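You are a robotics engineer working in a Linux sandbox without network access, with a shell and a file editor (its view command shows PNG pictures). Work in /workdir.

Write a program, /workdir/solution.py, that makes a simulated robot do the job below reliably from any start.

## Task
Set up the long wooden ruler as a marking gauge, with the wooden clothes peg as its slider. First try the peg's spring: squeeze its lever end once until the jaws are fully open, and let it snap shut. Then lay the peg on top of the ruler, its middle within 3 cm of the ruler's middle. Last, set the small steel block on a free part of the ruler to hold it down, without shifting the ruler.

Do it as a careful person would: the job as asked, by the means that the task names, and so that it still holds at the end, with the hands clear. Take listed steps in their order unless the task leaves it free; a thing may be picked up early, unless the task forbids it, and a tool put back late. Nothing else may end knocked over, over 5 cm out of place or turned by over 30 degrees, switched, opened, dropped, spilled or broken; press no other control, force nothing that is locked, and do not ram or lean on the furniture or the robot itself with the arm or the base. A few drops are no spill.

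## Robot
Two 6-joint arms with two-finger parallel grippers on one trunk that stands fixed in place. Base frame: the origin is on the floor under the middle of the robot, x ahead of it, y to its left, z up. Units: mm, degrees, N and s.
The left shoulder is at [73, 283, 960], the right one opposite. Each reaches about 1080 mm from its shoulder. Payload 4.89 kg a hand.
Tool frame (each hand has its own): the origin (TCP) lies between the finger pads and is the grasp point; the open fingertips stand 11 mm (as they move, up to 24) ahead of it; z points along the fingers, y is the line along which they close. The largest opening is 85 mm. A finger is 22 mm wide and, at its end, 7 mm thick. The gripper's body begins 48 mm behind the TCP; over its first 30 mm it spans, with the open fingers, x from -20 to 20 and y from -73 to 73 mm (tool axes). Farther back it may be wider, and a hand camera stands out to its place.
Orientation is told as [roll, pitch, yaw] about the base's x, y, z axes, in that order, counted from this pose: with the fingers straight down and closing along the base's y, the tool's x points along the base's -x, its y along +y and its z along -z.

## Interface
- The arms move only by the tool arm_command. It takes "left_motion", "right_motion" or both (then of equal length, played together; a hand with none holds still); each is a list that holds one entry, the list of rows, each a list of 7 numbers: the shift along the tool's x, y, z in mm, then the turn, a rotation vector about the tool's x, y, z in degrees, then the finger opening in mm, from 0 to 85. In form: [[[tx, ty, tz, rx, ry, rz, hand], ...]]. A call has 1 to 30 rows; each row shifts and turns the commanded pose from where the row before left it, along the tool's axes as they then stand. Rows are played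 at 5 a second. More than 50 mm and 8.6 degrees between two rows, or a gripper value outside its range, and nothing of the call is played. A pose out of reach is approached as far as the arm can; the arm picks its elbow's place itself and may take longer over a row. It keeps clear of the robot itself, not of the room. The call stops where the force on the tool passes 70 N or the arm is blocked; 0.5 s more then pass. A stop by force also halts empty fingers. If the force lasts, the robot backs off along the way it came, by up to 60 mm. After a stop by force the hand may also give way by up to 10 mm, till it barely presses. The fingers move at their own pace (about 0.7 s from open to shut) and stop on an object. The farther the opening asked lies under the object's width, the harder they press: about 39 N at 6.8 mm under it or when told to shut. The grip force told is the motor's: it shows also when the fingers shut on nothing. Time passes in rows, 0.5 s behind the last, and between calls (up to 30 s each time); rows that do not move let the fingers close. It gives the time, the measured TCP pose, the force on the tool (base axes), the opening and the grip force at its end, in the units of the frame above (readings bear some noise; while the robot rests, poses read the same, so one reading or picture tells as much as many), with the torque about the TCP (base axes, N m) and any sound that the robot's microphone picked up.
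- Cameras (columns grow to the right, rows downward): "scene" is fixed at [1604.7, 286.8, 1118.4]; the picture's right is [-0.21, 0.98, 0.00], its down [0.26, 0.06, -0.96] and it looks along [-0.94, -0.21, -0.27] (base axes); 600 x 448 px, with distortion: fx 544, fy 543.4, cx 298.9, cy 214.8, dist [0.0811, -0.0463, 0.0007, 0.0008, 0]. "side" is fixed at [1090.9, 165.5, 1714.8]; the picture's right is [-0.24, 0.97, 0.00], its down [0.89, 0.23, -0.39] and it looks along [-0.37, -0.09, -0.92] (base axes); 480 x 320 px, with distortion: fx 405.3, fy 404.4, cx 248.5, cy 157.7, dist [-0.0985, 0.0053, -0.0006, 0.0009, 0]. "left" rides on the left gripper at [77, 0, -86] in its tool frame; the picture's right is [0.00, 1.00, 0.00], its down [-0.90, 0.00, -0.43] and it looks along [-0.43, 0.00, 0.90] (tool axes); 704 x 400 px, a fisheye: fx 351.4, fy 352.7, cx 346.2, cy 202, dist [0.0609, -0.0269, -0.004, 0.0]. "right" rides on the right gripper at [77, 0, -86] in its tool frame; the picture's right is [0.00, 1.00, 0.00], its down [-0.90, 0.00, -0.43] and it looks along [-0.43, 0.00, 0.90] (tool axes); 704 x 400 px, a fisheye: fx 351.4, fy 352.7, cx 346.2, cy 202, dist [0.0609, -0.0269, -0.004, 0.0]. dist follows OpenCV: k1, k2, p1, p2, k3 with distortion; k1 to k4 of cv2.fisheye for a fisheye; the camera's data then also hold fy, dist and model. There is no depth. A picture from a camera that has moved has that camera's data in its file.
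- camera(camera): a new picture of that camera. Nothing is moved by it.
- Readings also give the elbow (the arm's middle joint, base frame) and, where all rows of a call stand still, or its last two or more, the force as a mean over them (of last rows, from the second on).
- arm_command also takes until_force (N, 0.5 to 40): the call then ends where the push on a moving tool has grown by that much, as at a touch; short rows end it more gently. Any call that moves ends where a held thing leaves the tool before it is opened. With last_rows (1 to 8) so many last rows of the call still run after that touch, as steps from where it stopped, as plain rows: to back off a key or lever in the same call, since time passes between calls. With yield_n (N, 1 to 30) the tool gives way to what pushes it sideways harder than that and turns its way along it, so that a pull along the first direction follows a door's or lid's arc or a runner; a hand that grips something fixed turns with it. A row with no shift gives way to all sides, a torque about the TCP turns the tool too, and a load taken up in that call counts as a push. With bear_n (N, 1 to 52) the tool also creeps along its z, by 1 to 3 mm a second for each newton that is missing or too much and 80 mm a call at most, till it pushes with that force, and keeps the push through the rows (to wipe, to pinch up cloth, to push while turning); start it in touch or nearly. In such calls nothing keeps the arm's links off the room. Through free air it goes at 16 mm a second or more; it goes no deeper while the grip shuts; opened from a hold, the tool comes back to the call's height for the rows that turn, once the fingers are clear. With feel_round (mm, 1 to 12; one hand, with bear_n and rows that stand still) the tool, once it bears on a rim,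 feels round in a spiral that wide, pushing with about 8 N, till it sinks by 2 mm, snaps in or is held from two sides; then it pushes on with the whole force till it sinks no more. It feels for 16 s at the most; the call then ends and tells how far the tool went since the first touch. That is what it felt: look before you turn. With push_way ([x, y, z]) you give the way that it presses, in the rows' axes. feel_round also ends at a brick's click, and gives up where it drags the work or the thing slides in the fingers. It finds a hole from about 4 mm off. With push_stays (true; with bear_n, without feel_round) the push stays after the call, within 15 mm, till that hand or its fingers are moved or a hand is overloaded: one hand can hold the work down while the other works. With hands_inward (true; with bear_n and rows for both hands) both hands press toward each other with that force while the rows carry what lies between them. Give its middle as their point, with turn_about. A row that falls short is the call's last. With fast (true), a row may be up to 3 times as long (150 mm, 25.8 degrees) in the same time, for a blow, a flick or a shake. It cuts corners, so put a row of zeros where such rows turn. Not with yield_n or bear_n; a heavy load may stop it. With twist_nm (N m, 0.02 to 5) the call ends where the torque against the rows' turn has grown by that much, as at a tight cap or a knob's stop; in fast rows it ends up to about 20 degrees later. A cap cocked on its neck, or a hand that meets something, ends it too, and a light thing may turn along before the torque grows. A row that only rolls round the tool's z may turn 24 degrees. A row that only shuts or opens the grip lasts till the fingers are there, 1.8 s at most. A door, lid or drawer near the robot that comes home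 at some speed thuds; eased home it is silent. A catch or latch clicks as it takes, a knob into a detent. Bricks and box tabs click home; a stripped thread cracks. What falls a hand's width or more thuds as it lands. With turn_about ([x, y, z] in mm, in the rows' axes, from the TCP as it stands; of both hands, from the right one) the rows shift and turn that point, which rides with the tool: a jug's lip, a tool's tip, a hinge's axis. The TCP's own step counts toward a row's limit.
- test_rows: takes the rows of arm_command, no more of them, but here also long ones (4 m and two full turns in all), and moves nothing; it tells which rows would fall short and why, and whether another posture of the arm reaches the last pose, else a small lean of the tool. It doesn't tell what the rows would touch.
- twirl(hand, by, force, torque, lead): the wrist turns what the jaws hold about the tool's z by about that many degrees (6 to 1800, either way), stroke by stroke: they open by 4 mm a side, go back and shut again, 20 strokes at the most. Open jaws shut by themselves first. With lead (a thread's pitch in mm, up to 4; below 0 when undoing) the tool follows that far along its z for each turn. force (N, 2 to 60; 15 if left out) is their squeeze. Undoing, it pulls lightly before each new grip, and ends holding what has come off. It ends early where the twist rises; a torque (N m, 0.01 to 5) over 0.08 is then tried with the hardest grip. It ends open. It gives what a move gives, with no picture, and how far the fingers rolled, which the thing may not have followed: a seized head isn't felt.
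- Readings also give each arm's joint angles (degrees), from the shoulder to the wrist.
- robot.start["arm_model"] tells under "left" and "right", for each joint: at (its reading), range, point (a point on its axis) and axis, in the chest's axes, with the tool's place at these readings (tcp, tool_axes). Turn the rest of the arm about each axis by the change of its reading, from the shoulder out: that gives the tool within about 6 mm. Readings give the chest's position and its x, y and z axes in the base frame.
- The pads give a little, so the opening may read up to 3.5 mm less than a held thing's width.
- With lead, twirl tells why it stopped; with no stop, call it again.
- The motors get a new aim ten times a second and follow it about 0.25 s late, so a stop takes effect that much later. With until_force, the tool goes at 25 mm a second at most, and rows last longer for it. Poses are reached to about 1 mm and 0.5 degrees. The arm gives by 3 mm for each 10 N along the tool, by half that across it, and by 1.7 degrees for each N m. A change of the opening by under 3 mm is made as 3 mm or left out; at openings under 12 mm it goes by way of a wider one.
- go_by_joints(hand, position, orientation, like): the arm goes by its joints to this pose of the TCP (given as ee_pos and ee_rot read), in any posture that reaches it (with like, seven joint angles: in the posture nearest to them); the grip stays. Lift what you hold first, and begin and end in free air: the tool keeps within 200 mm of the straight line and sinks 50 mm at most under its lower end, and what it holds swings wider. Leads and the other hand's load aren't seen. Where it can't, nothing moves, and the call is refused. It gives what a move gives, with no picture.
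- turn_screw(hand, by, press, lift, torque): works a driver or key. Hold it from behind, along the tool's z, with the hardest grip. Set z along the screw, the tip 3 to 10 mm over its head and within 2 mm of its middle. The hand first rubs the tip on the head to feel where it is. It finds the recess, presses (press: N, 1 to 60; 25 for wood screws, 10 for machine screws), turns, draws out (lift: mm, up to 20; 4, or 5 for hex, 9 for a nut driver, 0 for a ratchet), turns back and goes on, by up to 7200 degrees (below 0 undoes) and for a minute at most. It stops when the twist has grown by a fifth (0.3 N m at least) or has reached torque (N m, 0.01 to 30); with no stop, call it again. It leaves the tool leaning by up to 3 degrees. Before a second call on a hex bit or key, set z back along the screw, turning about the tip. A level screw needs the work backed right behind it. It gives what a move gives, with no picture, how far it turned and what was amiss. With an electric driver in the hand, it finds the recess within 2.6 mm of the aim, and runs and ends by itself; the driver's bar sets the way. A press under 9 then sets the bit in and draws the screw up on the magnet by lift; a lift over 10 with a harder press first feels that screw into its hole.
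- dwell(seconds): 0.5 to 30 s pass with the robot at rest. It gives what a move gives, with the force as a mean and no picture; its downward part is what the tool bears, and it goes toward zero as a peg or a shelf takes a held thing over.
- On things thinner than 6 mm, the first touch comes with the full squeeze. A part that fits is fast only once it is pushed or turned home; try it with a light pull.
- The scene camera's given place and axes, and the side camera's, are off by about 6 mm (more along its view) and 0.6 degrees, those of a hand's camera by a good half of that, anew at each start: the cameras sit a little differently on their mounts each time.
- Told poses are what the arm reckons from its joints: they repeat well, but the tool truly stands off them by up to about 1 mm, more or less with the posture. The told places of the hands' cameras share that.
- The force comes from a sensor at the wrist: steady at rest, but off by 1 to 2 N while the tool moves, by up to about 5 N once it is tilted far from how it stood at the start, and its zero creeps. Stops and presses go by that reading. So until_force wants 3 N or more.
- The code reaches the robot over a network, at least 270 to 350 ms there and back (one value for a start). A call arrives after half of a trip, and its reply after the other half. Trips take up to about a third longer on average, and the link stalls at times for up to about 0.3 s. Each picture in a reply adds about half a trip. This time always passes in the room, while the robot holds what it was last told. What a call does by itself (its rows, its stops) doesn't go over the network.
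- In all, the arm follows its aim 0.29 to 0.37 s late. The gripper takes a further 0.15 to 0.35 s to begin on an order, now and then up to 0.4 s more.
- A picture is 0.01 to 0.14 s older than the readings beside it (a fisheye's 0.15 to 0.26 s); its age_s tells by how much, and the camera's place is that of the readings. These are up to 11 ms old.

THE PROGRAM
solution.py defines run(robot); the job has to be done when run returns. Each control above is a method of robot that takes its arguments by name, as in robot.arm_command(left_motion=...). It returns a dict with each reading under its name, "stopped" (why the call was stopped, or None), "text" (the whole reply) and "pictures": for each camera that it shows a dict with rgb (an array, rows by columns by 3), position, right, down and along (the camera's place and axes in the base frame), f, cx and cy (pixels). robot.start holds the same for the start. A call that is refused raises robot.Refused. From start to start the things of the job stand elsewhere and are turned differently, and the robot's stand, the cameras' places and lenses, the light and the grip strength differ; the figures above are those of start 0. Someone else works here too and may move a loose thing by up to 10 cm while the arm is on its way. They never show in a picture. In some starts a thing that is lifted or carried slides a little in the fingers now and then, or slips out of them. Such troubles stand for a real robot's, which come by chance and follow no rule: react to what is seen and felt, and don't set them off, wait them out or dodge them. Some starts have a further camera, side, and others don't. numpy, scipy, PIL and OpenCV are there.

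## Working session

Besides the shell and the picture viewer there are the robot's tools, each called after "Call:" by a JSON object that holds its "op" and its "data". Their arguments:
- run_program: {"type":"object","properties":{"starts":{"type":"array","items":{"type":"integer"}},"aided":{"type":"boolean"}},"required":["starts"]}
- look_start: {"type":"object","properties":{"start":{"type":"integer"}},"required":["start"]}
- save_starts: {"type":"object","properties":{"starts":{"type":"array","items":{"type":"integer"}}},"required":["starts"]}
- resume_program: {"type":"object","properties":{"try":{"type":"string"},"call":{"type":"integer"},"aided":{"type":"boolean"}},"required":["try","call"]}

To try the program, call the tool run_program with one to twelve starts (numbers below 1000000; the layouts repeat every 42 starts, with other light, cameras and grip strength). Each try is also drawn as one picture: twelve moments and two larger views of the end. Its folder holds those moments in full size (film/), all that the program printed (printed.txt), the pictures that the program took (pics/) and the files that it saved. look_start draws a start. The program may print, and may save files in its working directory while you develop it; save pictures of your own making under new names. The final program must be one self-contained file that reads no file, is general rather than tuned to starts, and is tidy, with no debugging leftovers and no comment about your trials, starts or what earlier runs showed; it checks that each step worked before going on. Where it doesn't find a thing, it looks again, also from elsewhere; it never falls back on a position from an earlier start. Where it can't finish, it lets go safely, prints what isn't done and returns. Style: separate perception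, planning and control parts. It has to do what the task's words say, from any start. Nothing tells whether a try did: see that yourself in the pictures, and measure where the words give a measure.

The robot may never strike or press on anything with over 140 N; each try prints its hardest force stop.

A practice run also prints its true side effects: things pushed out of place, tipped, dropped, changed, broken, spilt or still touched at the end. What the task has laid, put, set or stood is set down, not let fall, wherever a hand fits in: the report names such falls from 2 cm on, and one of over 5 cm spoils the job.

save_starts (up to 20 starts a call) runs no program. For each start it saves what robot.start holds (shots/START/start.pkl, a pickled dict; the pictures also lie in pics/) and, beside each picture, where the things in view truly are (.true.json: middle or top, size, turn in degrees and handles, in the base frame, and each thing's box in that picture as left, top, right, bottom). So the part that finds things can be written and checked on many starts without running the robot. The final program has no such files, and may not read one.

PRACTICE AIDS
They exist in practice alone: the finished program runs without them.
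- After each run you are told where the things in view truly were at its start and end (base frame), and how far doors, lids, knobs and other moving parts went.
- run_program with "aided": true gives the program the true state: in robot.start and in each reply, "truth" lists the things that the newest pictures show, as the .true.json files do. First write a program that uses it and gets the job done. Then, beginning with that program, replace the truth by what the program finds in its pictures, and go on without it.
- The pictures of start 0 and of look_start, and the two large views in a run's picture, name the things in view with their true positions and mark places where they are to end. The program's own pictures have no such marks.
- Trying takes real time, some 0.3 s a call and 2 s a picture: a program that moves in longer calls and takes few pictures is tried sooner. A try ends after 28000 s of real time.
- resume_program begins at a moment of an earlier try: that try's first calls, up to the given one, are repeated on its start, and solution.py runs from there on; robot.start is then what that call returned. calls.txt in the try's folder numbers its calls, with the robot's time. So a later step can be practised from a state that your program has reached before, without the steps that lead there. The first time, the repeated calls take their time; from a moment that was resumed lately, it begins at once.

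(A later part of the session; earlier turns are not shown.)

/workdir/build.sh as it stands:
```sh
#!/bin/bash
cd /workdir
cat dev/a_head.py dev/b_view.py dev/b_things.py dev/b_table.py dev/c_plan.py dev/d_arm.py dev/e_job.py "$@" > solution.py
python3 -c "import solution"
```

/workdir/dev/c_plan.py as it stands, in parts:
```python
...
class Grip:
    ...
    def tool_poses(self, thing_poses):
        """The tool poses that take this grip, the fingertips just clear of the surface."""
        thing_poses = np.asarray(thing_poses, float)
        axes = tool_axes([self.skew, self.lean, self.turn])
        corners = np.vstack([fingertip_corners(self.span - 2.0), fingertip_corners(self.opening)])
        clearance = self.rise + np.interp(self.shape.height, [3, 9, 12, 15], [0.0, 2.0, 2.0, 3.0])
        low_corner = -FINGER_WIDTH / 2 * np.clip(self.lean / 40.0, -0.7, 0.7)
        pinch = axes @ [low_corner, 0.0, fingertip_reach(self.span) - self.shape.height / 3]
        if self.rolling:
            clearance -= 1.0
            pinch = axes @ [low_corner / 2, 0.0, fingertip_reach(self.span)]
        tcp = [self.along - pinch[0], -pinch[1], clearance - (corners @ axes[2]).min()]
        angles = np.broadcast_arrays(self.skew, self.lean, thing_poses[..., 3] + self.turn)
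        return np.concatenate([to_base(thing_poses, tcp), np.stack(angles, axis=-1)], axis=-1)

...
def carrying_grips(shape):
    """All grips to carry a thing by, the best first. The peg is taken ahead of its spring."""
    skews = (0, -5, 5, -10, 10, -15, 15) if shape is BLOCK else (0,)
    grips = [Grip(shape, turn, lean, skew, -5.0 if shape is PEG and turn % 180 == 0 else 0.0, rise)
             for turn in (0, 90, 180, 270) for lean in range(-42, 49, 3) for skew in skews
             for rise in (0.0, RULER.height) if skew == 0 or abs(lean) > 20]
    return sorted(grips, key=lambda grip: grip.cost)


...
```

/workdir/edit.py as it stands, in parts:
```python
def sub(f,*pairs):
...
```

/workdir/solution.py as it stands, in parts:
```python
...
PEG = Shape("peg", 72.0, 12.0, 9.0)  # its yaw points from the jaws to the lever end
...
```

```bash
cd /workdir && cat dev/b_view.py dev/b_things.py dev/b_table.py
```

```text
# ======================================================================================
# Perception
# ======================================================================================

def fisheye_pixels(picture, rays):
    """Where rays, given in the camera's axes, fall in the picture."""
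    off_axis = np.maximum(np.hypot(rays[..., 0], rays[..., 1]), 1e-9)
    angle = np.minimum(np.arctan2(off_axis, rays[..., 2]), 1.4)
    bent = angle * np.polyval([*picture["dist"][::-1], 1.0], angle ** 2) / off_axis
    focal, centre = [picture["f"], picture["fy"]], [picture["cx"], picture["cy"]]
    return rays[..., :2] * bent[..., None] * focal + centre


def sample(image, pixels):
    """The image's values at pixels of any layout; zero outside the picture."""
    grid = pixels.reshape(-1, pixels.shape[-2], 2).astype(np.float32)
    values = cv2.remap(image, grid, None, cv2.INTER_LINEAR)
    return values.reshape(pixels.shape[:-1] + image.shape[2:])


def edge_field(tones, blur, faint):
    """Edge directions at twice their angle, of length 1 on any edge well above `faint`."""
    smooth = cv2.GaussianBlur(tones, (0, 0), blur)
    across = cv2.Sobel(smooth, cv2.CV_32F, 1, 0, scale=1 / 8)
    down = cv2.Sobel(smooth, cv2.CV_32F, 0, 1, scale=1 / 8)
    strongest = cv2.dilate((across ** 2 + down ** 2).sum(-1), np.ones((3, 3)))
    doubled = np.dstack([(down ** 2 - across ** 2).sum(-1), (-2 * across * down).sum(-1)])
    return doubled / (strongest + faint ** 2)[..., None]


def doubled_direction(steps):
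    angle = 2 * np.arctan2(steps[..., 1], steps[..., 0])
    return np.stack([np.cos(angle), np.sin(angle)], axis=-1)


def strokes(lines, spacing):
    """Lines through given corners, cut into short strokes: [stroke, its two ends, xyz]."""
    pieces = []
    for corners in lines:
        for start, end in zip(np.array(corners, float), np.array(corners[1:], float)):
            count = max(round(np.linalg.norm(end - start) / spacing), 1)
            points = np.linspace(start, end, count + 1)
            pieces.append(np.stack([points[:-1], points[1:]], axis=1))
    return np.concatenate(pieces)


def tones_of(rgb):
    """Logarithmic brightness, redness and yellowness: only the first changes in a shadow."""
    red, green, blue = np.moveaxis(np.log(rgb.astype(np.float32) + 12.0), -1, 0)
    return np.dstack([(red + green + blue) / 3, red - green, green - blue])


def ramp(value, none, full):
    return np.clip((value - none) / (full - none), 0.0, 1.0)


def materials(tones):
    """How much each pixel looks like grey steel, like pale wood and like the brown table."""
    brown = tones[(tones[..., 1:] > 0.15).all(-1)]
    backdrop = np.median(brown, axis=0) if len(brown) else 0.0
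    brighter, redder, yellower = np.moveaxis(tones - backdrop, -1, 0)
    paler = brighter - 4 * redder
    glare = ramp(tones[..., 0] - np.percentile(tones[..., 0], 99.5), -0.15, -0.05)
    tinted = np.maximum(ramp(yellower, -0.28, -0.18), 0.9 * glare) * ramp(yellower, 0.4, 0.2)
    return dict(steel=ramp(np.linalg.norm(tones[..., 1:], axis=-1), 0.24, 0.13),
                wood=tinted * (0.8 + 0.2 * ramp(paler, 0.1, 0.6)),
                table=ramp(paler, 0.9, 0.6) * ramp(np.hypot(redder, yellower), 0.28, 0.18))


def climb(score, start, steps):
    """The nearest peak of a score, and its height."""
    simplex = start + np.vstack([np.zeros(len(steps)), np.diag(steps)])
    found = optimize.minimize(lambda x: -score(x), start, method="Nelder-Mead",
                              options=dict(initial_simplex=simplex, xatol=0.03, fatol=1e-4))
    return found.x, -found.fun


def highest_peaks(scores, spacing, count):
    """The indices of the highest local peaks in a grid of scores, the best first."""
    peaks = np.argwhere(scores == ndimage.maximum_filter(scores, spacing))
    return peaks[np.argsort(-scores[tuple(peaks.T)])[:count]]


def lattice(*axes):
    return np.stack(np.meshgrid(*axes, indexing="ij"), axis=-1)


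class View:
    """A hand camera's picture. `mount` is the camera's shift and turn from its told place."""

    def __init__(self, picture, tool_pose, opening, mount=(0.0,) * 6):
        self.picture, self.tool_pose, self.opening = picture, tool_pose, opening
        told_axes = np.array([picture["right"], picture["down"], picture["along"]])
        self.position = picture["position"] + mount[:3] @ told_axes
        self.axes = Rotation.from_rotvec(mount[3:], degrees=True).as_matrix() @ told_axes
        self.tones = tones_of(picture["rgb"])
        self.edges = edge_field(self.tones, blur=1.0, faint=0.018)
        self.materials = materials(self.tones)
        self.clear = self._past_the_fingers()

    def pixels(self, points):
        return fisheye_pixels(self.picture, (points - self.position) @ self.axes.T)

    def sharpness(self, points):
        """In proportion to the pixels that a level patch at each point takes up."""
        offsets = (self.position - points) / 300.0
        return offsets[..., 2] / np.linalg.norm(offsets, axis=-1) ** 3

    def from_tool(self, points):
        return np.asarray(points) @ tool_axes(self.tool_pose[3:]).T + self.tool_pose[:3]

    def _past_the_fingers(self):
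        """1 where the picture shows the room, 0 where it shows the gripper."""
        clear = np.ones(self.tones.shape[:2], np.float32)
        pad, tip = self.opening / 2, fingertip_reach(self.opening)
        finger = [(12, pad - 1, tip + 1), (12, pad + 8, tip + 1), (9, pad + 15, tip - 2),
                  (12, pad - 1, tip - 38), (9, pad + 15, tip - 38)]
        knuckle = [(18, pad - 1, tip - 36), (18, pad + 34, tip - 37), (20, 75, -56), (20, 12, -56)]
        for part in (finger, knuckle):
            for side in (-1, 1):
                corners = [[face * x, side * y, z] for x, y, z in part for face in (-1, 1)]
                hull = cv2.convexHull(self.pixels(self.from_tool(corners)).astype(np.int32))
                cv2.fillConvexPoly(clear, hull, 0.0)
        return clear


def find_mount(views):
    """A camera's true shift and turn on its hand, from where it sees the fully open pads."""
    front, back, inner, outer, tip, root = 12.9, -10.9, 42.6, 47.7, 4.4, -28.2
    pads = strokes([[(x, side * y, z) for x, y, z in line] for side in (-1, 1) for line in (
        [(front, inner, tip), (front, outer, tip), (front, outer, root), (front, inner, root),
         (front, inner, tip), (back, inner, tip), (back, inner, root)],
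        [(front, inner, tip), (front, outer, tip)] * 2,
        [(front, inner, root), (front, outer, root)] * 2)], spacing=2.5)
    view = views[0]
    rays = (view.from_tool(pads) - view.position) @ view.axes.T
    edges = np.mean([other.edges for other in views], axis=0)

    def score(shift, turn):
        turn = Rotation.from_rotvec(turn, degrees=True).as_matrix()
        ends = fisheye_pixels(view.picture, (rays - shift[..., None, None, :]) @ turn.T)
        wanted = doubled_direction(ends[..., 1, :] - ends[..., 0, :])
        return (sample(edges, ends.mean(-2)) * wanted).sum(-1).mean(-1)

    sideways = np.arange(-12.0, 12.1, 0.5)
    shifts = lattice(np.arange(-20.0, 20.1, 1.0), sideways, sideways)[..., ::-1]
    coarse = np.array([score(layer, np.zeros(3)) for layer in shifts])
    fits = [climb(lambda x: score(x[:3], x[3:]) - 0.04 * (x[3:] ** 2).sum(),
                  np.append(shifts[tuple(peak)], np.zeros(3)), [0.4, 0.4, 0.8, 0.2, 0.2, 0.3])
            for peak in highest_peaks(coarse, spacing=3, count=8)]
    return max(fits, key=lambda fit: fit[1])[0]


def peg_half(side):
    """The outline of one half of the peg, from the tip of its jaw round to the spring."""
    outline = [(-36, 0), (-36, 2.7), (-31, 5.6), (36, 6.0), (36, 3.3), (3, 0.8)]
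    return np.array([(x, side * y, PEG.height) for x, y in outline])


@lru_cache
def top_outline(shape):
    """Strokes along the edges of a thing's top face, denser on the short edges."""
    if shape is PEG:
        halves = [peg_half(-1), peg_half(1)]
        ends = [part for half in halves for part in (half[:3], half[3:5])]
        spring = turned([2.7, 0.0, PEG.height], np.linspace(30.0, 330.0, 21))
        return np.concatenate([strokes([*halves, spring], 1.5), strokes(ends, 0.6)])
    corners = [(x * shape.length / 2, y * shape.width / 2, shape.height)
               for x, y in ((1, -1), (1, 1), (-1, 1), (-1, -1), (1, -1))]
    return np.concatenate([strokes([corners[0:2], corners[2:4]], shape.width / 20),
                           strokes([corners[1:3], corners[3:5]], shape.length / 40)])


@lru_cache
def top_points(shape):
    """Points spread over the plain parts of a thing's top face."""
    along, across = np.linspace(-0.45, 0.45, 16), np.linspace(-0.35, 0.35, 4)
    if shape is PEG:
        along, across = np.linspace(-0.42, 0.2, 16), [-0.3, 0.3]
    return lattice(along, across, [1.0]).reshape(-1, 3) * [shape.length, shape.width, shape.height]


def material_of(shape):
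    return "steel" if shape.name == "block" else "wood"


def edge_match(view, outline):
    """For strokes in the base frame: how well each lies on an edge, and whether it is in view."""
    ends = view.pixels(outline)
    middles = ends.mean(-2)
    wanted = doubled_direction(ends[..., 1, :] - ends[..., 0, :])
    return (sample(view.edges, middles) * wanted).sum(-1), sample(view.clear, middles)


def share_in_view(view, shape, pose):
    return edge_match(view, to_base(pose, top_outline(shape)))[1].mean()


def likeness(view, shape, poses):
    """From 0 to 1, how much the picture looks as if the thing lay at each pose."""
    match, seen = edge_match(view, to_base(poses[..., None, None, :], top_outline(shape)))
    face = view.pixels(to_base(poses[..., None, :], top_points(shape)))
    wrong = (1 - sample(view.materials[material_of(shape)], face)) * sample(view.clear, face)
    enough = 0.8 * seen.shape[-1]
    score = (match * seen).sum(-1) / np.maximum(seen.sum(-1), enough) - wrong.mean(-1)
    if shape is RULER:  # the block may cover a part of it
        covered = (wrong * sample(view.materials["steel"], face)).mean(-1)
        score += np.minimum(covered, BLOCK.length / RULER.length)
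    return score


def refine(view, shape, pose):
    """The best fitting pose within a few pixels of a given one, and its likeness."""
    pixel = np.linalg.norm(view.position - pose[:3]) / view.picture["f"]
    unit = pixel * np.array([[1, 0, 0, 0], [0, 1, 0, 0], [0, 0, 0, np.degrees(2 / shape.length)]])
    sideways = np.linspace(-7.0, 7.0, 11)
    shifts = lattice(sideways, sideways, [-1.5, 0.0, 1.5]).reshape(-1, 3)
    start = shifts[np.argmax(likeness(view, shape, pose + shifts @ unit))]
    shift, score = climb(lambda x: likeness(view, shape, pose + x @ unit), start, [0.7] * 3)
    return pose + shift @ unit, score


def seen_gape(view, peg):
    """The angle between the jaws of a peg at that pose; zero if they are not seen there."""
    sideways = np.linspace(-3.0, 3.0, 13)
    swings = np.arange(-14.0, 14.1, 0.5)
    poses = peg + lattice(sideways, sideways, [0.0], swings).reshape(-1, len(swings), 1, 1, 4)
    fits = []
    for side in (-1, 1):
        half = peg_half(side)
        jaw = strokes([[(-4, 0, PEG.height), *half[:3], half[2:4].mean(0)]], spacing=1.2)
        fits.append(edge_match(view, to_base(poses, jaw))[0].mean(-1))
    right, left = fits
    spring = np.argmax(right.max(1) + left.max(1))
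    if min(right[spring].max(), left[spring].max()) < 0.4:
        return 0.0
    return swings[right[spring].argmax()] - swings[left[spring].argmax()]


def felt_gape(opening, leverage):
    """The same angle, told by fingers that squeeze the lever end; zero if they are empty."""
    return np.degrees((PEG.width - PAD_GIVE - opening) / leverage) if opening > 2.0 else 0.0


def confirm(views, shape, pose):
    """The pose refined in the three views that show it best, and its mean likeness there."""
    weights = np.array([view.sharpness(pose[:3]) * (share_in_view(view, shape, pose) ** 8 + 1e-9)
                        for view in views])
    best = np.argsort(-weights)[:3]
    poses, scores = zip(*(refine(views[index], shape, pose) for index in best))
    return np.average(poses, 0, weights[best]), np.average(scores, 0, weights[best])


def overhead_map(views, points, layers):
    """What `layers(view, pixels)` gives at a level grid of points, blended over the views."""
    total, weights = 0.0, 1e-3
    for view in views:
        pixels = view.pixels(points)
        clear = cv2.erode(sample(view.clear, pixels), np.ones((7, 7)))
        weight = clear * view.sharpness(points) ** 2
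        total, weights = total + layers(view, pixels) * weight[..., None], weights + weight
    return (total / weights[..., None]).astype(np.float32)


def search(views, shape, level, low, high):
    """Likely poses of a thing lying at that level between two corners, the best first."""
    def layers(view, pixels):
        return np.dstack([edge_field(sample(view.tones, pixels), blur=0.7, faint=0.025),
                          sample(view.materials[material_of(shape)], pixels) - 1])

    grain = 3.0 if shape is RULER else 1.5
    margin = int(np.hypot(shape.length, shape.width) / 2 / grain) + 2
    xs, ys = (np.arange(a - margin * grain, b + (margin + 1) * grain, grain)
              for a, b in zip(low, high))
    from_above = overhead_map(views, lattice(xs, ys, [level + shape.height])[:, :, 0], layers)

    best, best_yaw = np.full((2, len(xs) - 2 * margin, len(ys) - 2 * margin), -1.0)
    for yaw in np.arange(0.0, yaw_period(shape), np.degrees(3 * grain / shape.length)):
        outline, face = (turned(p(shape), yaw)[..., :2] / grain for p in (top_outline, top_points))
        cells = [tuple((np.rint(p).astype(int) + margin).T) for p in (outline.mean(1), face)]
        stencil = np.zeros((2 * margin + 1, 2 * margin + 1, 3), np.float32)
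        directions = doubled_direction((outline[:, 1] - outline[:, 0])[:, ::-1])
        np.add.at(stencil[..., :2], cells[0], directions / len(outline))
        np.add.at(stencil[..., 2], cells[1], 1 / len(face))
        score = cv2.matchTemplate(from_above, stencil, cv2.TM_CCORR)
        best_yaw[score > best] = yaw
        best = np.maximum(best, score)

    peaks = highest_peaks(best, spacing=int(shape.width / grain), count=4)
    poses = [np.array([xs[i + margin], ys[j + margin], level, best_yaw[i, j] + flip])
             for i, j in peaks for flip in ((0, 180) if shape is PEG else (0,))]
    return sorted((confirm(views, shape, pose) for pose in poses), key=lambda fit: -fit[1])


def agreement(views, points):
    """From -1 to 1 over a level grid of points: whether the views show the same pattern there."""
    total = squares = count = 0.0
    for view in views:
        pixels = view.pixels(points)
        brightness = sample(view.tones[..., 0], pixels)
        pattern = cv2.GaussianBlur(brightness, (0, 0), 1) - cv2.GaussianBlur(brightness, (0, 0), 3)
        seen = cv2.erode(sample(view.clear, pixels), np.ones((9, 9))) > 0.5
        pattern = np.tanh(pattern / 0.01) * seen
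        total, squares, count = total + pattern, squares + pattern ** 2, count + seen
    return (total ** 2 - squares) / np.maximum(count * (count - 1), 1)


class Table:
    """The work surface as the views show it: its height and near edge, the room that
    spots on its bare wood have, and the points where something coloured lies on it."""

    GRAIN = 4.0

    def __init__(self, views):
        xs, ys = (np.arange(low, high, self.GRAIN) for low, high in zip(*WORK_AREA))
        grid = lattice(xs, ys, [0.0])[:, :, 0]
        ahead = np.abs(ys) < 320.0

        def best_level(levels):
            return max(levels, key=lambda level: agreement(views, grid + [0, 0, level]).mean())

        self.height = best_level(best_level(np.arange(600.0, 900.0, 8.0)) + np.arange(-6.0, 6.5))
        top = grid + [0, 0, self.height]
        rows = agreement(views, top)[:, ahead].mean(axis=1)
        self.near_edge = xs[np.argmin(np.cumsum(np.minimum(rows / np.median(rows), 1.0) - 0.55))]

        def layers(view, pixels):
            return 1 - sample(np.dstack([view.materials["table"], view.materials["steel"]]), pixels)

        unlike = overhead_map(views, top, layers) > 0.5
        on_table = top[..., 0] > self.near_edge
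        room = ndimage.distance_transform_edt(np.pad(on_table & ~unlike[..., 0], 1))[1:-1, 1:-1]
        self.spots = top[:, ahead, :2][::5, ::5].reshape(-1, 2)
        self.room = room[:, ahead][::5, ::5].ravel() * self.GRAIN
        self.clutter = top[ndimage.binary_opening(on_table & unlike.all(-1), np.ones((3, 3)))]


@dataclass(eq=False)
class Thing:
    shape: Shape
    pose: np.ndarray
    seen: bool = False     # the last look for it showed it at this pose
    upset: bool = False    # it has just got out of hand, and may lie on another face
    dropped: bool = False  # it came to this pose without being set down


class Scene:
    """Where the table and the three things were last seen."""

    SURE, FAIR, TRACE = 0.52, 0.45, 0.28  # grades of likeness
    NEARBY = 140.0

    def __init__(self, views):
        self.table = Table(views)
        self.table_felt = False
        middle = [*WORK_AREA.mean(axis=0), self.table.height, 0.0]
        self.things = [Thing(shape, np.array(middle)) for shape in (RULER, PEG, BLOCK)]
        self.ruler, self.peg, self.block = self.things
        for thing in self.things:
            self.find(views, thing, thing.pose, np.inf)
            clutter = self.table.clutter
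            self.table.clutter = clutter[distance_to(thing.shape, thing.pose, clutter) > 12.0]

    def find(self, views, thing, place, within, least=SURE):
        """Searches round a place. True if the thing is there; else its pose may be a guess."""
        shapes = FACES[thing.shape.name] if thing.upset else [thing.shape]
        pose, score, shape = max(((*self._best_fit(views, shape, place, within), shape)
                                  for shape in shapes), key=lambda fit: fit[1])
        thing.seen = score >= least
        if thing.seen or within == np.inf:
            thing.shape, thing.pose = shape, pose
        return thing.seen

    def follow(self, view, thing, least=FAIR):
        """Brings the thing's pose up to date. True if it lies where it was thought to."""
        pose, score = refine(view, thing.shape, thing.pose)
        other_pose, other_score = self._best_fit([view], thing.shape, thing.pose, self.NEARBY)
        if other_score > max(score + 0.1, self.SURE):
            pose, score = other_pose, other_score
        thing.seen = score >= least
        if score < self.FAIR:
            return thing.seen
        thing.pose, before = pose, thing.pose
        return is_near(thing.shape, before, pose, shift=7.0, turn=4.0)

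    def shows_ruler(self, view):
        """Whether the ruler's long edges are in place, as far as a close view shows them."""
        ruler = self.ruler.pose
        poses = ruler + np.array([[*turned([0.0, across, 0.0], ruler[3]), turn]
                                  for across in np.linspace(-4.0, 4.0, 21)
                                  for turn in np.linspace(-1.5, 1.5, 11)])
        outline = top_outline(RULER)
        long_edges = outline[outline[:, 0, 1] == outline[:, 1, 1]]
        match, seen = edge_match(view, to_base(poses[:, None, None], long_edges))
        return ((match * seen).sum(-1) / np.maximum(seen.sum(-1), 10.0)).max() >= self.FAIR

    def note_touch(self, height):
        """Corrects the table's height by that of a surface which the fingertips have felt."""
        if height < self.table.height or not self.table_felt:
            self.table.height, self.table_felt = height, True
            for thing in self.things:
                self.expect(thing, thing.pose)

    def expect(self, thing, pose):
        """Takes the thing to have come to rest under that pose, on the ruler or on the table."""
        on_ruler = thing is not self.ruler and self.is_over_ruler(pose)
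        thing.pose = np.array([*pose[:2], self.table.height + on_ruler * RULER.height, pose[3]])

    def ruler_is_knocked_from(self, pose):
        """Whether the ruler lies a little off that pose; a far move is someone else's doing."""
        return (is_near(RULER, pose, self.ruler.pose, shift=35.0, turn=25.0)
                and not is_near(RULER, pose, self.ruler.pose, shift=5.0, turn=2.5))

    def is_over_ruler(self, pose):
        return distance_to(RULER, self.ruler.pose, pose) == 0.0

    def is_seated(self, thing):
        """Whether the peg or the block is seen to lie on the ruler as the job asks."""
        along, across = np.abs(to_thing(self.ruler.pose, thing.pose))
        if not (thing.seen and self.ruler.seen and across < RULER.width / 4):
            return False
        if thing is self.peg:
            return along < 20.0
        outline = to_base(thing.pose, top_outline(thing.shape)[:, 0])
        return (along < (RULER.length - BLOCK.length) / 2
                and distance_to(self.peg.shape, self.peg.pose, outline).min() > 4.0)

    def _best_fit(self, views, shape, place, within):
        low = np.maximum(WORK_AREA[0], [self.table.near_edge - 60.0, -np.inf])
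        middle = np.clip(place[:2], low, WORK_AREA[1])
        corners = np.clip([middle - within, middle + within], low, WORK_AREA[1])
        pose, score = search(views, shape, self.table.height, *corners)[0]
        if shape is not RULER and self.is_over_ruler(pose):
            return confirm(views, shape, pose + [0, 0, RULER.height, 0])
        return pose, score
```

```bash
cd /workdir && ls -d */ | head -20; ls -d */*8572* ; cat edit.py dev/z_log.py slides.py; d=$(ls -d */*024*8572*); cat $d/printed.txt; wc -l $d/calls.txt; head -5 $d/calls.txt | cut -c1-300
```

```text
cache/
dev/
pics/
runs/
shots/
start0/
v/
runs/024_start8572
def sub(f,*pairs):
    s=open(f).read()
    for a,b in pairs:
        if isinstance(a,tuple):
            i=s.index(a[0]);j=s.index(a[1],i);s=s[:i]+b+s[j:]
        else:
            assert s.count(a)==1,(f,a,s.count(a));s=s.replace(a,b)
    open(f,'w').write(s)


import pickle as _pk, time as _tm
_L = {'n': 0}
def _log(*a):
    with open('log.txt', 'a') as f: f.write(' '.join(str(np.round(x, 2).tolist()) if isinstance(x, (np.ndarray, float, np.floating)) else str(x) for x in a) + '\n')
def _hook(owner, name, after):
    g = globals(); f = g[name] if owner is None else getattr(owner, name)
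    def w(*a, **k):
        r = f(*a, **k); after(r, *a, **k); return r
    g.__setitem__(name, w) if owner is None else setattr(owner, name, w)
def _look(v, a):
    _pk.dump((v.picture, v.tool_pose, v.opening, a.mount), open('%02d.pkl' % _L['n'], 'wb')); _log('look', _L['n'], a.readings['time'], a.hand, a.pose, a.width); _L['n'] += 1
_hook(Arm, 'look', _look)
_hook(Arm, 'feel_toward', lambda r, a, g: _log('  feel', r, float(a.fingertip_height), a.width, a.readings[a.hand + '_contact_force']))
_hook(Arm, 'set_fingers', lambda r, a, o: _log('  fingers', float(o), a.width, a.readings[a.hand + '_grip_force']))
_hook(Table, '__init__', lambda r, t, v: _log('table', t.height, t.near_edge))
_hook(Scene, '_best_fit', lambda r, s, v, sh, p, w: len(v) > 1 and _log('  fit', sh.name, sh.height, r[0], r[1]))
_hook(Scene, 'follow', lambda r, s, v, t, **k: _log('  follow', t.shape.name, r, t.pose, float(likeness(v, t.shape, t.pose))))
_hook(Scene, 'shows_ruler', lambda r, *a: _log('  shows_ruler', r))
_hook(None, 'seen_gape', lambda r, *a: _log('  gape', r))
_hook(None, 'felt_gape', lambda r, *a: _log('  felt', r))
_hook(None, 'find_mount', lambda r, *a: _log('  mount', r))
_hook(Planner, 'carry', lambda r, *a: _log('CARRY', *((r.hand, r.grip.shape.name, r.grip.shape.height, list(vars(r.grip).values())[1:], r.goal, r.height, bool(a[0].scene.is_over_ruler(r.goal))) if r else [None])))
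_hook(Planner, 'squeeze', lambda r, *a: _log('SQUEEZE', r and (r[0], r[1].lean)))
import sys,re,glob
for f in sorted(sum([glob.glob('runs/%s_*/log.txt'%a) for a in sys.argv[1:]],[])):
    t=open(f).read();o=[]
    for c in t.split('CARRY ')[1:]:
        c=c.split('SQUEEZE')[0];h=c.split('\n')[0];fe=re.findall(r'feel (\w+) ([\d.]+)',c)
        if len(fe)>1:
            g=re.search(r'\[(.*?)\]',h).group(1).split(', ')
            o.append('%s%s/%s/%s:%.1f%s'%(h.split()[1][0],'e' if int(g[0])%180 else 's',g[1],g[2],float(fe[1][1])-float(fe[0][1])-3*h.endswith('True'),'' if fe[1][0]=='True' else '!'))
    print(f[5:-8],re.search('table (.*)',t).group(1),' '.join(o))
Taking the peg back, as the ruler is not where it was.
Looking again, as the load slipped out.
Sliding the ruler back to its place.
Looking again, as the fingers missed the ruler.
Sliding the ruler back to its place.
The marking gauge is set up.
151 runs/024_start8572/calls.txt
1 3.2 s arm_command
2 6.0 s arm_command
3 6.4 s camera
4 10.0 s arm_command
5 10.4 s camera
```

```bash
cd /workdir && export OMP_NUM_THREADS=1 && python3 - <<'E'
from edit import sub
sub('dev/c_plan.py',
 ("skew, -5.0 if shape is PEG","skew, -9.0 if shape is PEG"),
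 ("[3, 9, 12, 15], [0.0, 2.0, 2.0, 3.0])","[3, 9, 12, 15], [0.0, 1.2, 2.0, 3.0])"),
 ("            clearance -= 1.0\n","            clearance = max(clearance - 1.0, 1.0)\n"))
E
./build.sh dev/z_log.py && md5sum solution.py
```

```text
5b7d73e3c142fa59986251a8b7d244d1  solution.py
```

Call:
{"op": "run_program", "data": {"starts": [8572,8658,8830,8916,8959,9002]}}

```text
start 8572: the program ran to its end; ended at 234 s after 79 calls; force stops 0; side effects: none; picture: runs/025_start8572/film.png
truly, at the start (base frame, mm): clothes peg lever middle [683.0, -130.0, 764.0], turned to -0.0 degrees (shut 0.0, open 14.0); clothes peg middle [677.0, -126.0, 764.0], turned -90.0 degrees; ruler middle [716.0, 234.0, 761.0], turned -110.0 degrees; steel block middle [854.0, -3.0, 767.0], turned -13.0 degrees; rudder middle [1005.0, 197.0, 761.0], turned -88.0 degrees; paste glass middle [1007.0, 299.0, 788.0], turned -90.0 degrees; tissue square middle [1011.0, 189.0, 761.0], its own corners [[974.0, 232.0, 760.0], [975.0, 147.0, 760.0], [1049.0, 150.0, 760.0], [1046.0, 227.0, 760.0]], 100% lying open
truly, at the end (base frame, mm): clothes peg lever middle [718.0, 230.0, 767.0], turned to -0.0 degrees (shut 0.0, open 14.0); clothes peg middle [714.0, 236.0, 767.0], turned -110.0 degrees; ruler middle [716.0, 234.0, 761.0], turned -110.0 degrees; steel block middle [747.0, 317.0, 770.0], turned -20.0 degrees
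truly, parts that move: clothes peg lever turns from 0 (shut) to 14 (open) degrees: -0 at the start, -0 to 14 on the way, -0 at the end; water mister trigger turns from 0 (shut) to 20 (open) degrees: -0 at the start, -0 to -0 on the way, -0 at the end
The marking gauge is set up.

start 8658: the program ran to its end; ended at 392 s after 127 calls; force stops 0; side effects: none; picture: runs/025_start8658/film.png
truly, at the start (base frame, mm): clothes peg lever middle [943.0, -368.0, 764.0], turned to -0.0 degrees (shut 0.0, open 14.0); clothes peg middle [937.0, -364.0, 764.0], turned -90.0 degrees; ruler middle [877.0, 256.0, 761.0], turned -157.0 degrees; steel block middle [1050.0, -191.0, 767.0], turned -122.0 degrees
truly, at the end (base frame, mm): clothes peg lever middle [879.0, 258.0, 767.0], turned to -0.0 degrees (shut 0.0, open 14.0); clothes peg middle [878.0, 251.0, 767.0], turned 23.0 degrees; ruler middle [877.0, 256.0, 761.0], turned -157.0 degrees; steel block middle [957.0, 288.0, 770.0], turned -67.0 degrees
truly, parts that move: clothes peg lever turns from 0 (shut) to 14 (open) degrees: -0 at the start, -0 to 14.1 on the way, -0 at the end; water mister trigger turns from 0 (shut) to 20 (open) degrees: -0 at the start, -0 to -0 on the way, -0 at the end; dial turns from 0 (shut) to 355 (open) degrees: 0 at the start, 0 to 0 on the way, 0 at the end
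Looking again, as the peg is not where it was.
Looking again, as the load slipped out.
The marking gauge is set up.

start 8830: the program ran to its end; ended at 434 s after 150 calls; force stops 0; side effects: none; picture: runs/025_start8830/film.png
truly, at the start (base frame, mm): clothes peg lever middle [770.0, -61.0, 764.0], turned to -0.0 degrees (shut 0.0, open 14.0); clothes peg middle [764.0, -57.0, 764.0], turned -90.0 degrees; ruler middle [842.0, 435.0, 761.0], turned 96.0 degrees; steel block middle [1044.0, -50.0, 767.0], turned 15.0 degrees; paste glass middle [1057.0, 399.0, 788.0], turned -90.0 degrees; rudder middle [1055.0, 297.0, 761.0], turned -88.0 degrees
truly, at the end (base frame, mm): clothes peg lever middle [845.0, 431.0, 767.0], turned to -0.0 degrees (shut 0.0, open 14.0); clothes peg middle [839.0, 434.0, 767.0], turned -84.0 degrees; ruler middle [840.0, 437.0, 761.0], turned 96.0 degrees; steel block middle [850.0, 346.0, 770.0], turned 6.0 degrees
truly, parts that move: clothes peg lever turns from 0 (shut) to 14 (open) degrees: -0 at the start, -0 to 14 on the way, -0 at the end; water mister trigger turns from 0 (shut) to 20 (open) degrees: -0 at the start, -0 to -0 on the way, -0 at the end; dial turns from 0 (shut) to 355 (open) degrees: 0 at the start, 0 to 0 on the way, 0 at the end
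Looking again, as the peg is not where it was.
Looking again, as the load slipped out.
Looking again, as the load slipped out.
The marking gauge is set up.

start 8916: the program ran to its end; ended at 277 s after 98 calls; force stops 0; side effects: none; picture: runs/025_start8916/film.png
truly, at the start (base frame, mm): clothes peg lever middle [887.0, -190.0, 764.0], turned to -0.0 degrees (shut 0.0, open 14.0); clothes peg middle [881.0, -186.0, 764.0], turned -90.0 degrees; ruler middle [790.0, 347.0, 761.0], turned 51.0 degrees; steel block middle [829.0, 155.0, 767.0], turned -122.0 degrees; wing tissue middle [1020.0, -375.0, 760.0], its own corners [[988.0, -285.0, 760.0], [978.0, -460.0, 760.0], [1052.0, -464.0, 760.0], [1062.0, -289.0, 760.0]], 100% lying open; wing frame middle [1030.0, -170.0, 762.0], turned -86.0 degrees
truly, at the end (base frame, mm): clothes peg lever middle [791.0, 342.0, 767.0], turned to -0.0 degrees (shut 0.0, open 14.0); clothes peg middle [788.0, 348.0, 767.0], turned -129.0 degrees; ruler middle [790.0, 347.0, 761.0], turned 51.0 degrees; steel block middle [733.0, 277.0, 770.0], turned -39.0 degrees
truly, parts that move: clothes peg lever turns from 0 (shut) to 14 (open) degrees: -0 at the start, -0 to 14.1 on the way, -0 at the end; water mister trigger turns from 0 (shut) to 20 (open) degrees: -0 at the start, -0 to -0 on the way, -0 at the end; dial turns from 0 (shut) to 355 (open) degrees: 0 at the start, 0 to 0 on the way, 0 at the end
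The marking gauge is set up.

start 8959: the program ran to its end; ended at 249 s after 84 calls; force stops 0; side effects: none; picture: runs/025_start8959/film.png
truly, at the start (base frame, mm): clothes peg lever middle [741.0, 7.0, 764.0], turned to -0.0 degrees (shut 0.0, open 14.0); clothes peg middle [735.0, 11.0, 764.0], turned -90.0 degrees; ruler middle [921.0, 71.0, 761.0], turned -88.0 degrees; steel block middle [855.0, 225.0, 767.0], turned 118.0 degrees; wing frame middle [1030.0, -270.0, 762.0], turned -86.0 degrees
truly, at the end (base frame, mm): clothes peg lever middle [924.0, 65.0, 767.0], turned to -0.0 degrees (shut 0.0, open 14.0); clothes peg middle [918.0, 69.0, 767.0], turned -88.0 degrees; ruler middle [921.0, 71.0, 761.0], turned -88.0 degrees; steel block middle [918.0, 157.0, 770.0], turned -178.0 degrees
truly, parts that move: clothes peg lever turns from 0 (shut) to 14 (open) degrees: -0 at the start, -0 to 14 on the way, -0 at the end; water mister trigger turns from 0 (shut) to 20 (open) degrees: -0 at the start, -0 to -0 on the way, -0 at the end
Looking again, as the peg is not where it was.
The marking gauge is set up.

start 9002: the program ran to its end; ended at 242 s after 77 calls; force stops 0; side effects: none; picture: runs/025_start9002/film.png
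truly, at the start (base frame, mm): clothes peg lever middle [693.0, -54.0, 764.0], turned to -0.0 degrees (shut 0.0, open 14.0); clothes peg middle [687.0, -50.0, 764.0], turned -90.0 degrees; ruler middle [869.0, 35.0, 761.0], turned 66.0 degrees; steel block middle [903.0, -163.0, 767.0], turned -30.0 degrees; wing frame middle [1030.0, -270.0, 762.0], turned -86.0 degrees; wing tissue middle [1020.0, -475.0, 760.0], its own corners [[988.0, -385.0, 760.0], [978.0, -560.0, 760.0], [1052.0, -564.0, 760.0], [1062.0, -389.0, 760.0]], 100% lying open
truly, at the end (base frame, mm): clothes peg lever middle [871.0, 31.0, 767.0], turned to -0.0 degrees (shut 0.0, open 14.0); clothes peg middle [867.0, 37.0, 767.0], turned -114.0 degrees; ruler middle [869.0, 35.0, 761.0], turned 66.0 degrees; steel block middle [834.0, -45.0, 770.0], turned -24.0 degrees
truly, parts that move: clothes peg lever turns from 0 (shut) to 14 (open) degrees: -0 at the start, -0 to 14.1 on the way, -0 at the end; water mister trigger turns from 0 (shut) to 20 (open) degrees: -0 at the start, -0 to -0 on the way, -0 at the end
The marking gauge is set up.
```

```bash
cd /workdir && python3 slides.py 025; for s in 8572 8658 8830; do echo == $s; grep -E "CARRY|SQUEEZE|feel|fingers|gape|felt" runs/025_start$s/log.txt | cut -c1-140; done
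```

```text
025_start8572 761.0 660.0 ps/0/0:0.6 bs/0/0:2.8
025_start8658 762.0 764.0 ps/-12/0:1.5 ps/0/0:0.5 bs/-24/0:3.3
025_start8830 760.0 720.0 ps/-12/0:1.2 be/-36/0:3.5 bs/0/0:3.5
025_start8916 762.0 672.0 ps/0/0:1.5 ps/0/0:0.3 bs/0/0:3.7
025_start8959 759.0 660.0 ps/-9/0:1.1 bs/0/0:2.7
025_start9002 760.0 664.0 ps/0/0:0.9 bs/0/0:3.7
== 8572
SQUEEZE ('right', 0)
  feel True 759.74 30.0 [-0.1, 0.4, 0.6]
  fingers 0.0 4.8 22.8
  fingers 30.0 29.5 0.0
  gape 13.5
  felt 14.22
  gape 0.0
  fingers 85.0 85.2 0.0
CARRY left peg 9.0 [180, 0, 0, -9.0, 0.0, False] [715.79, 233.68, 762.74, 69.65] 18.0 True
  feel True 759.88 30.0 [0.3, 0.0, 0.9]
  fingers -2.0 11.2 22.9
  feel True 763.49 11.2 [0.5, 0.1, 0.7]
  fingers 29.2 29.5 0.1
  fingers 85.0 85.2 0.0
CARRY left block 15.0 [180, 0, 0, 0.0, 0.0, False] [747.01, 317.47, 762.74, 69.69] 27.0 True
  feel True 759.94 43.2 [-0.4, -0.2, 1.5]
  fingers 11.0 24.8 22.9
  feel True 765.72 24.8 [0.4, -0.4, 0.7]
  fingers 42.8 42.4 0.0
  fingers 85.0 85.2 0.0
== 8658
SQUEEZE ('right', 0)
  fingers 85.0 85.1 0.0
SQUEEZE ('right', 3)
  feel True 759.57 30.4 [1.1, 0.6, 0.7]
  fingers 0.0 5.3 37.2
  fingers 30.0 29.7 0.0
  gape 13.5
  felt 13.16
  gape 0.0
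  fingers 85.0 84.7 0.1
CARRY right peg 9.0 [180, -12, 0, -9.0, 0.0, False] [860.0, 44.0, 759.57, 140.0] 18.0 False
  feel True 759.34 30.4 [1.8, -0.5, 1.6]
  fingers -2.0 11.2 37.3
  feel True 760.82 11.2 [1.4, -0.9, 0.7]
  fingers 29.2 28.8 0.0
  fingers 85.0 85.1 0.1
CARRY left peg 9.0 [180, 0, 0, -9.0, 0.0, False] [877.05, 254.73, 762.34, 203.19] 18.0 True
  feel True 760.13 29.9 [-0.4, 0.5, 1.0]
  fingers -2.0 11.2 36.5
  feel True 763.64 11.2 [0.0, 0.6, 1.1]
  fingers 29.2 29.3 0.0
  fingers 85.0 84.7 0.1
CARRY right block 15.0 [90, 39, 0, 0.0, 0.0, False] [900.0, 84.0, 759.34, 160.0] 18.0 False
  feel True 759.38 68.4 [2.1, -0.1, 0.7]
  fingers 36.0 49.9 37.0
  fingers 85.0 84.7 0.0
CARRY left block 15.0 [180, -24, 0, 0.0, 0.0, False] [958.44, 289.27, 762.34, 203.09] 27.0 True
  feel True 759.83 43.1 [1.1, 0.0, 0.2]
  fingers 11.0 24.9 36.1
  feel True 766.15 24.9 [0.0, 1.7, -0.1]
  fingers 42.9 43.1 0.0
  fingers 85.0 85.1 0.0
== 8830
SQUEEZE ('right', 0)
  fingers 85.0 85.1 0.0
SQUEEZE ('right', 0)
  feel True 759.84 29.7 [0.3, -0.5, 0.6]
  fingers 0.0 5.3 26.5
  fingers 30.0 29.7 0.0
  gape 13.5
  felt 13.16
  gape 0.0
  fingers 85.0 85.1 0.1
CARRY left peg 9.0 [180, -12, 0, -9.0, 0.0, False] [842.02, 433.62, 762.84, 96.13] 18.0 True
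  feel True 759.97 30.4 [0.1, 0.2, 2.5]
  fingers -2.0 11.3 27.4
  feel True 764.19 11.3 [-0.5, 1.1, 1.8]
  fingers 29.3 29.2 0.2
  fingers 85.0 85.1 0.0
CARRY right block 15.0 [270, -39, 0, 0.0, 0.0, False] [880.0, 184.0, 759.84, 120.0] 18.0 False
  feel True 759.76 68.3 [2.0, -1.1, 0.9]
  fingers 36.0 50.4 26.8
  fingers 85.0 85.1 0.1
CARRY right block 15.0 [270, -36, 0, 0.0, 0.0, False] [880.0, 184.0, 759.76, 120.0] 18.0 False
  feel True 759.77 68.3 [2.1, -0.7, 1.0]
  fingers 36.0 49.9 27.0
  feel True 763.25 49.9 [2.4, -0.7, 0.8]
  fingers 67.9 68.3 0.1
  fingers 85.0 85.1 0.0
CARRY left block 15.0 [180, 0, 0, 0.0, 0.0, False] [851.49, 344.47, 762.76, 96.14] 18.0 True
  feel True 759.72 43.2 [0.3, -0.3, 2.4]
  fingers 11.0 24.8 26.7
  fingers 85.0 85.1 0.1
CARRY left block 15.0 [180, 0, 0, 0.0, 0.0, False] [850.79, 345.48, 762.72, 96.32] 18.0 True
  feel True 759.74 43.2 [0.2, 0.2, 2.9]
  fingers 11.0 25.3 27.1
  feel True 766.21 24.8 [0.1, 0.0, 2.4]
  fingers 42.8 43.7 0.0
  fingers 85.0 84.9 0.0
```

View /workdir/runs/025_start8572/film.png

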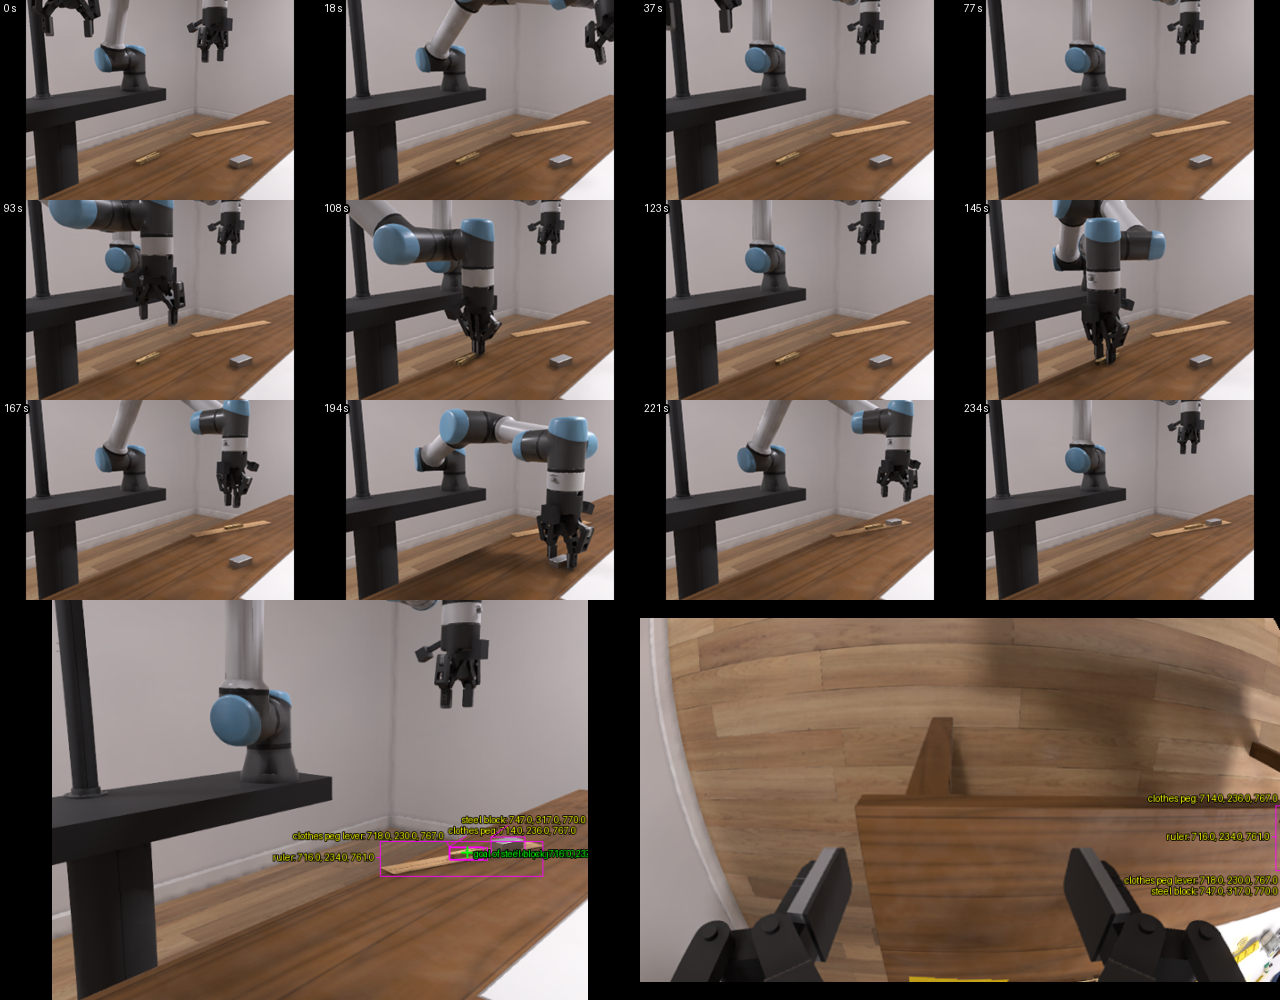

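```bash
cd /workdir && export OMP_NUM_THREADS=1 && ./build.sh && cp solution.py final_candidate.py && cp solution.py cur.py && md5sum solution.py && awk 'length>100' solution.py | wc -l && grep -nE "open\(|pickle|_log|truth" solution.py
```

```text
f0de73b093e96486debead0290babfe8  solution.py
0
```

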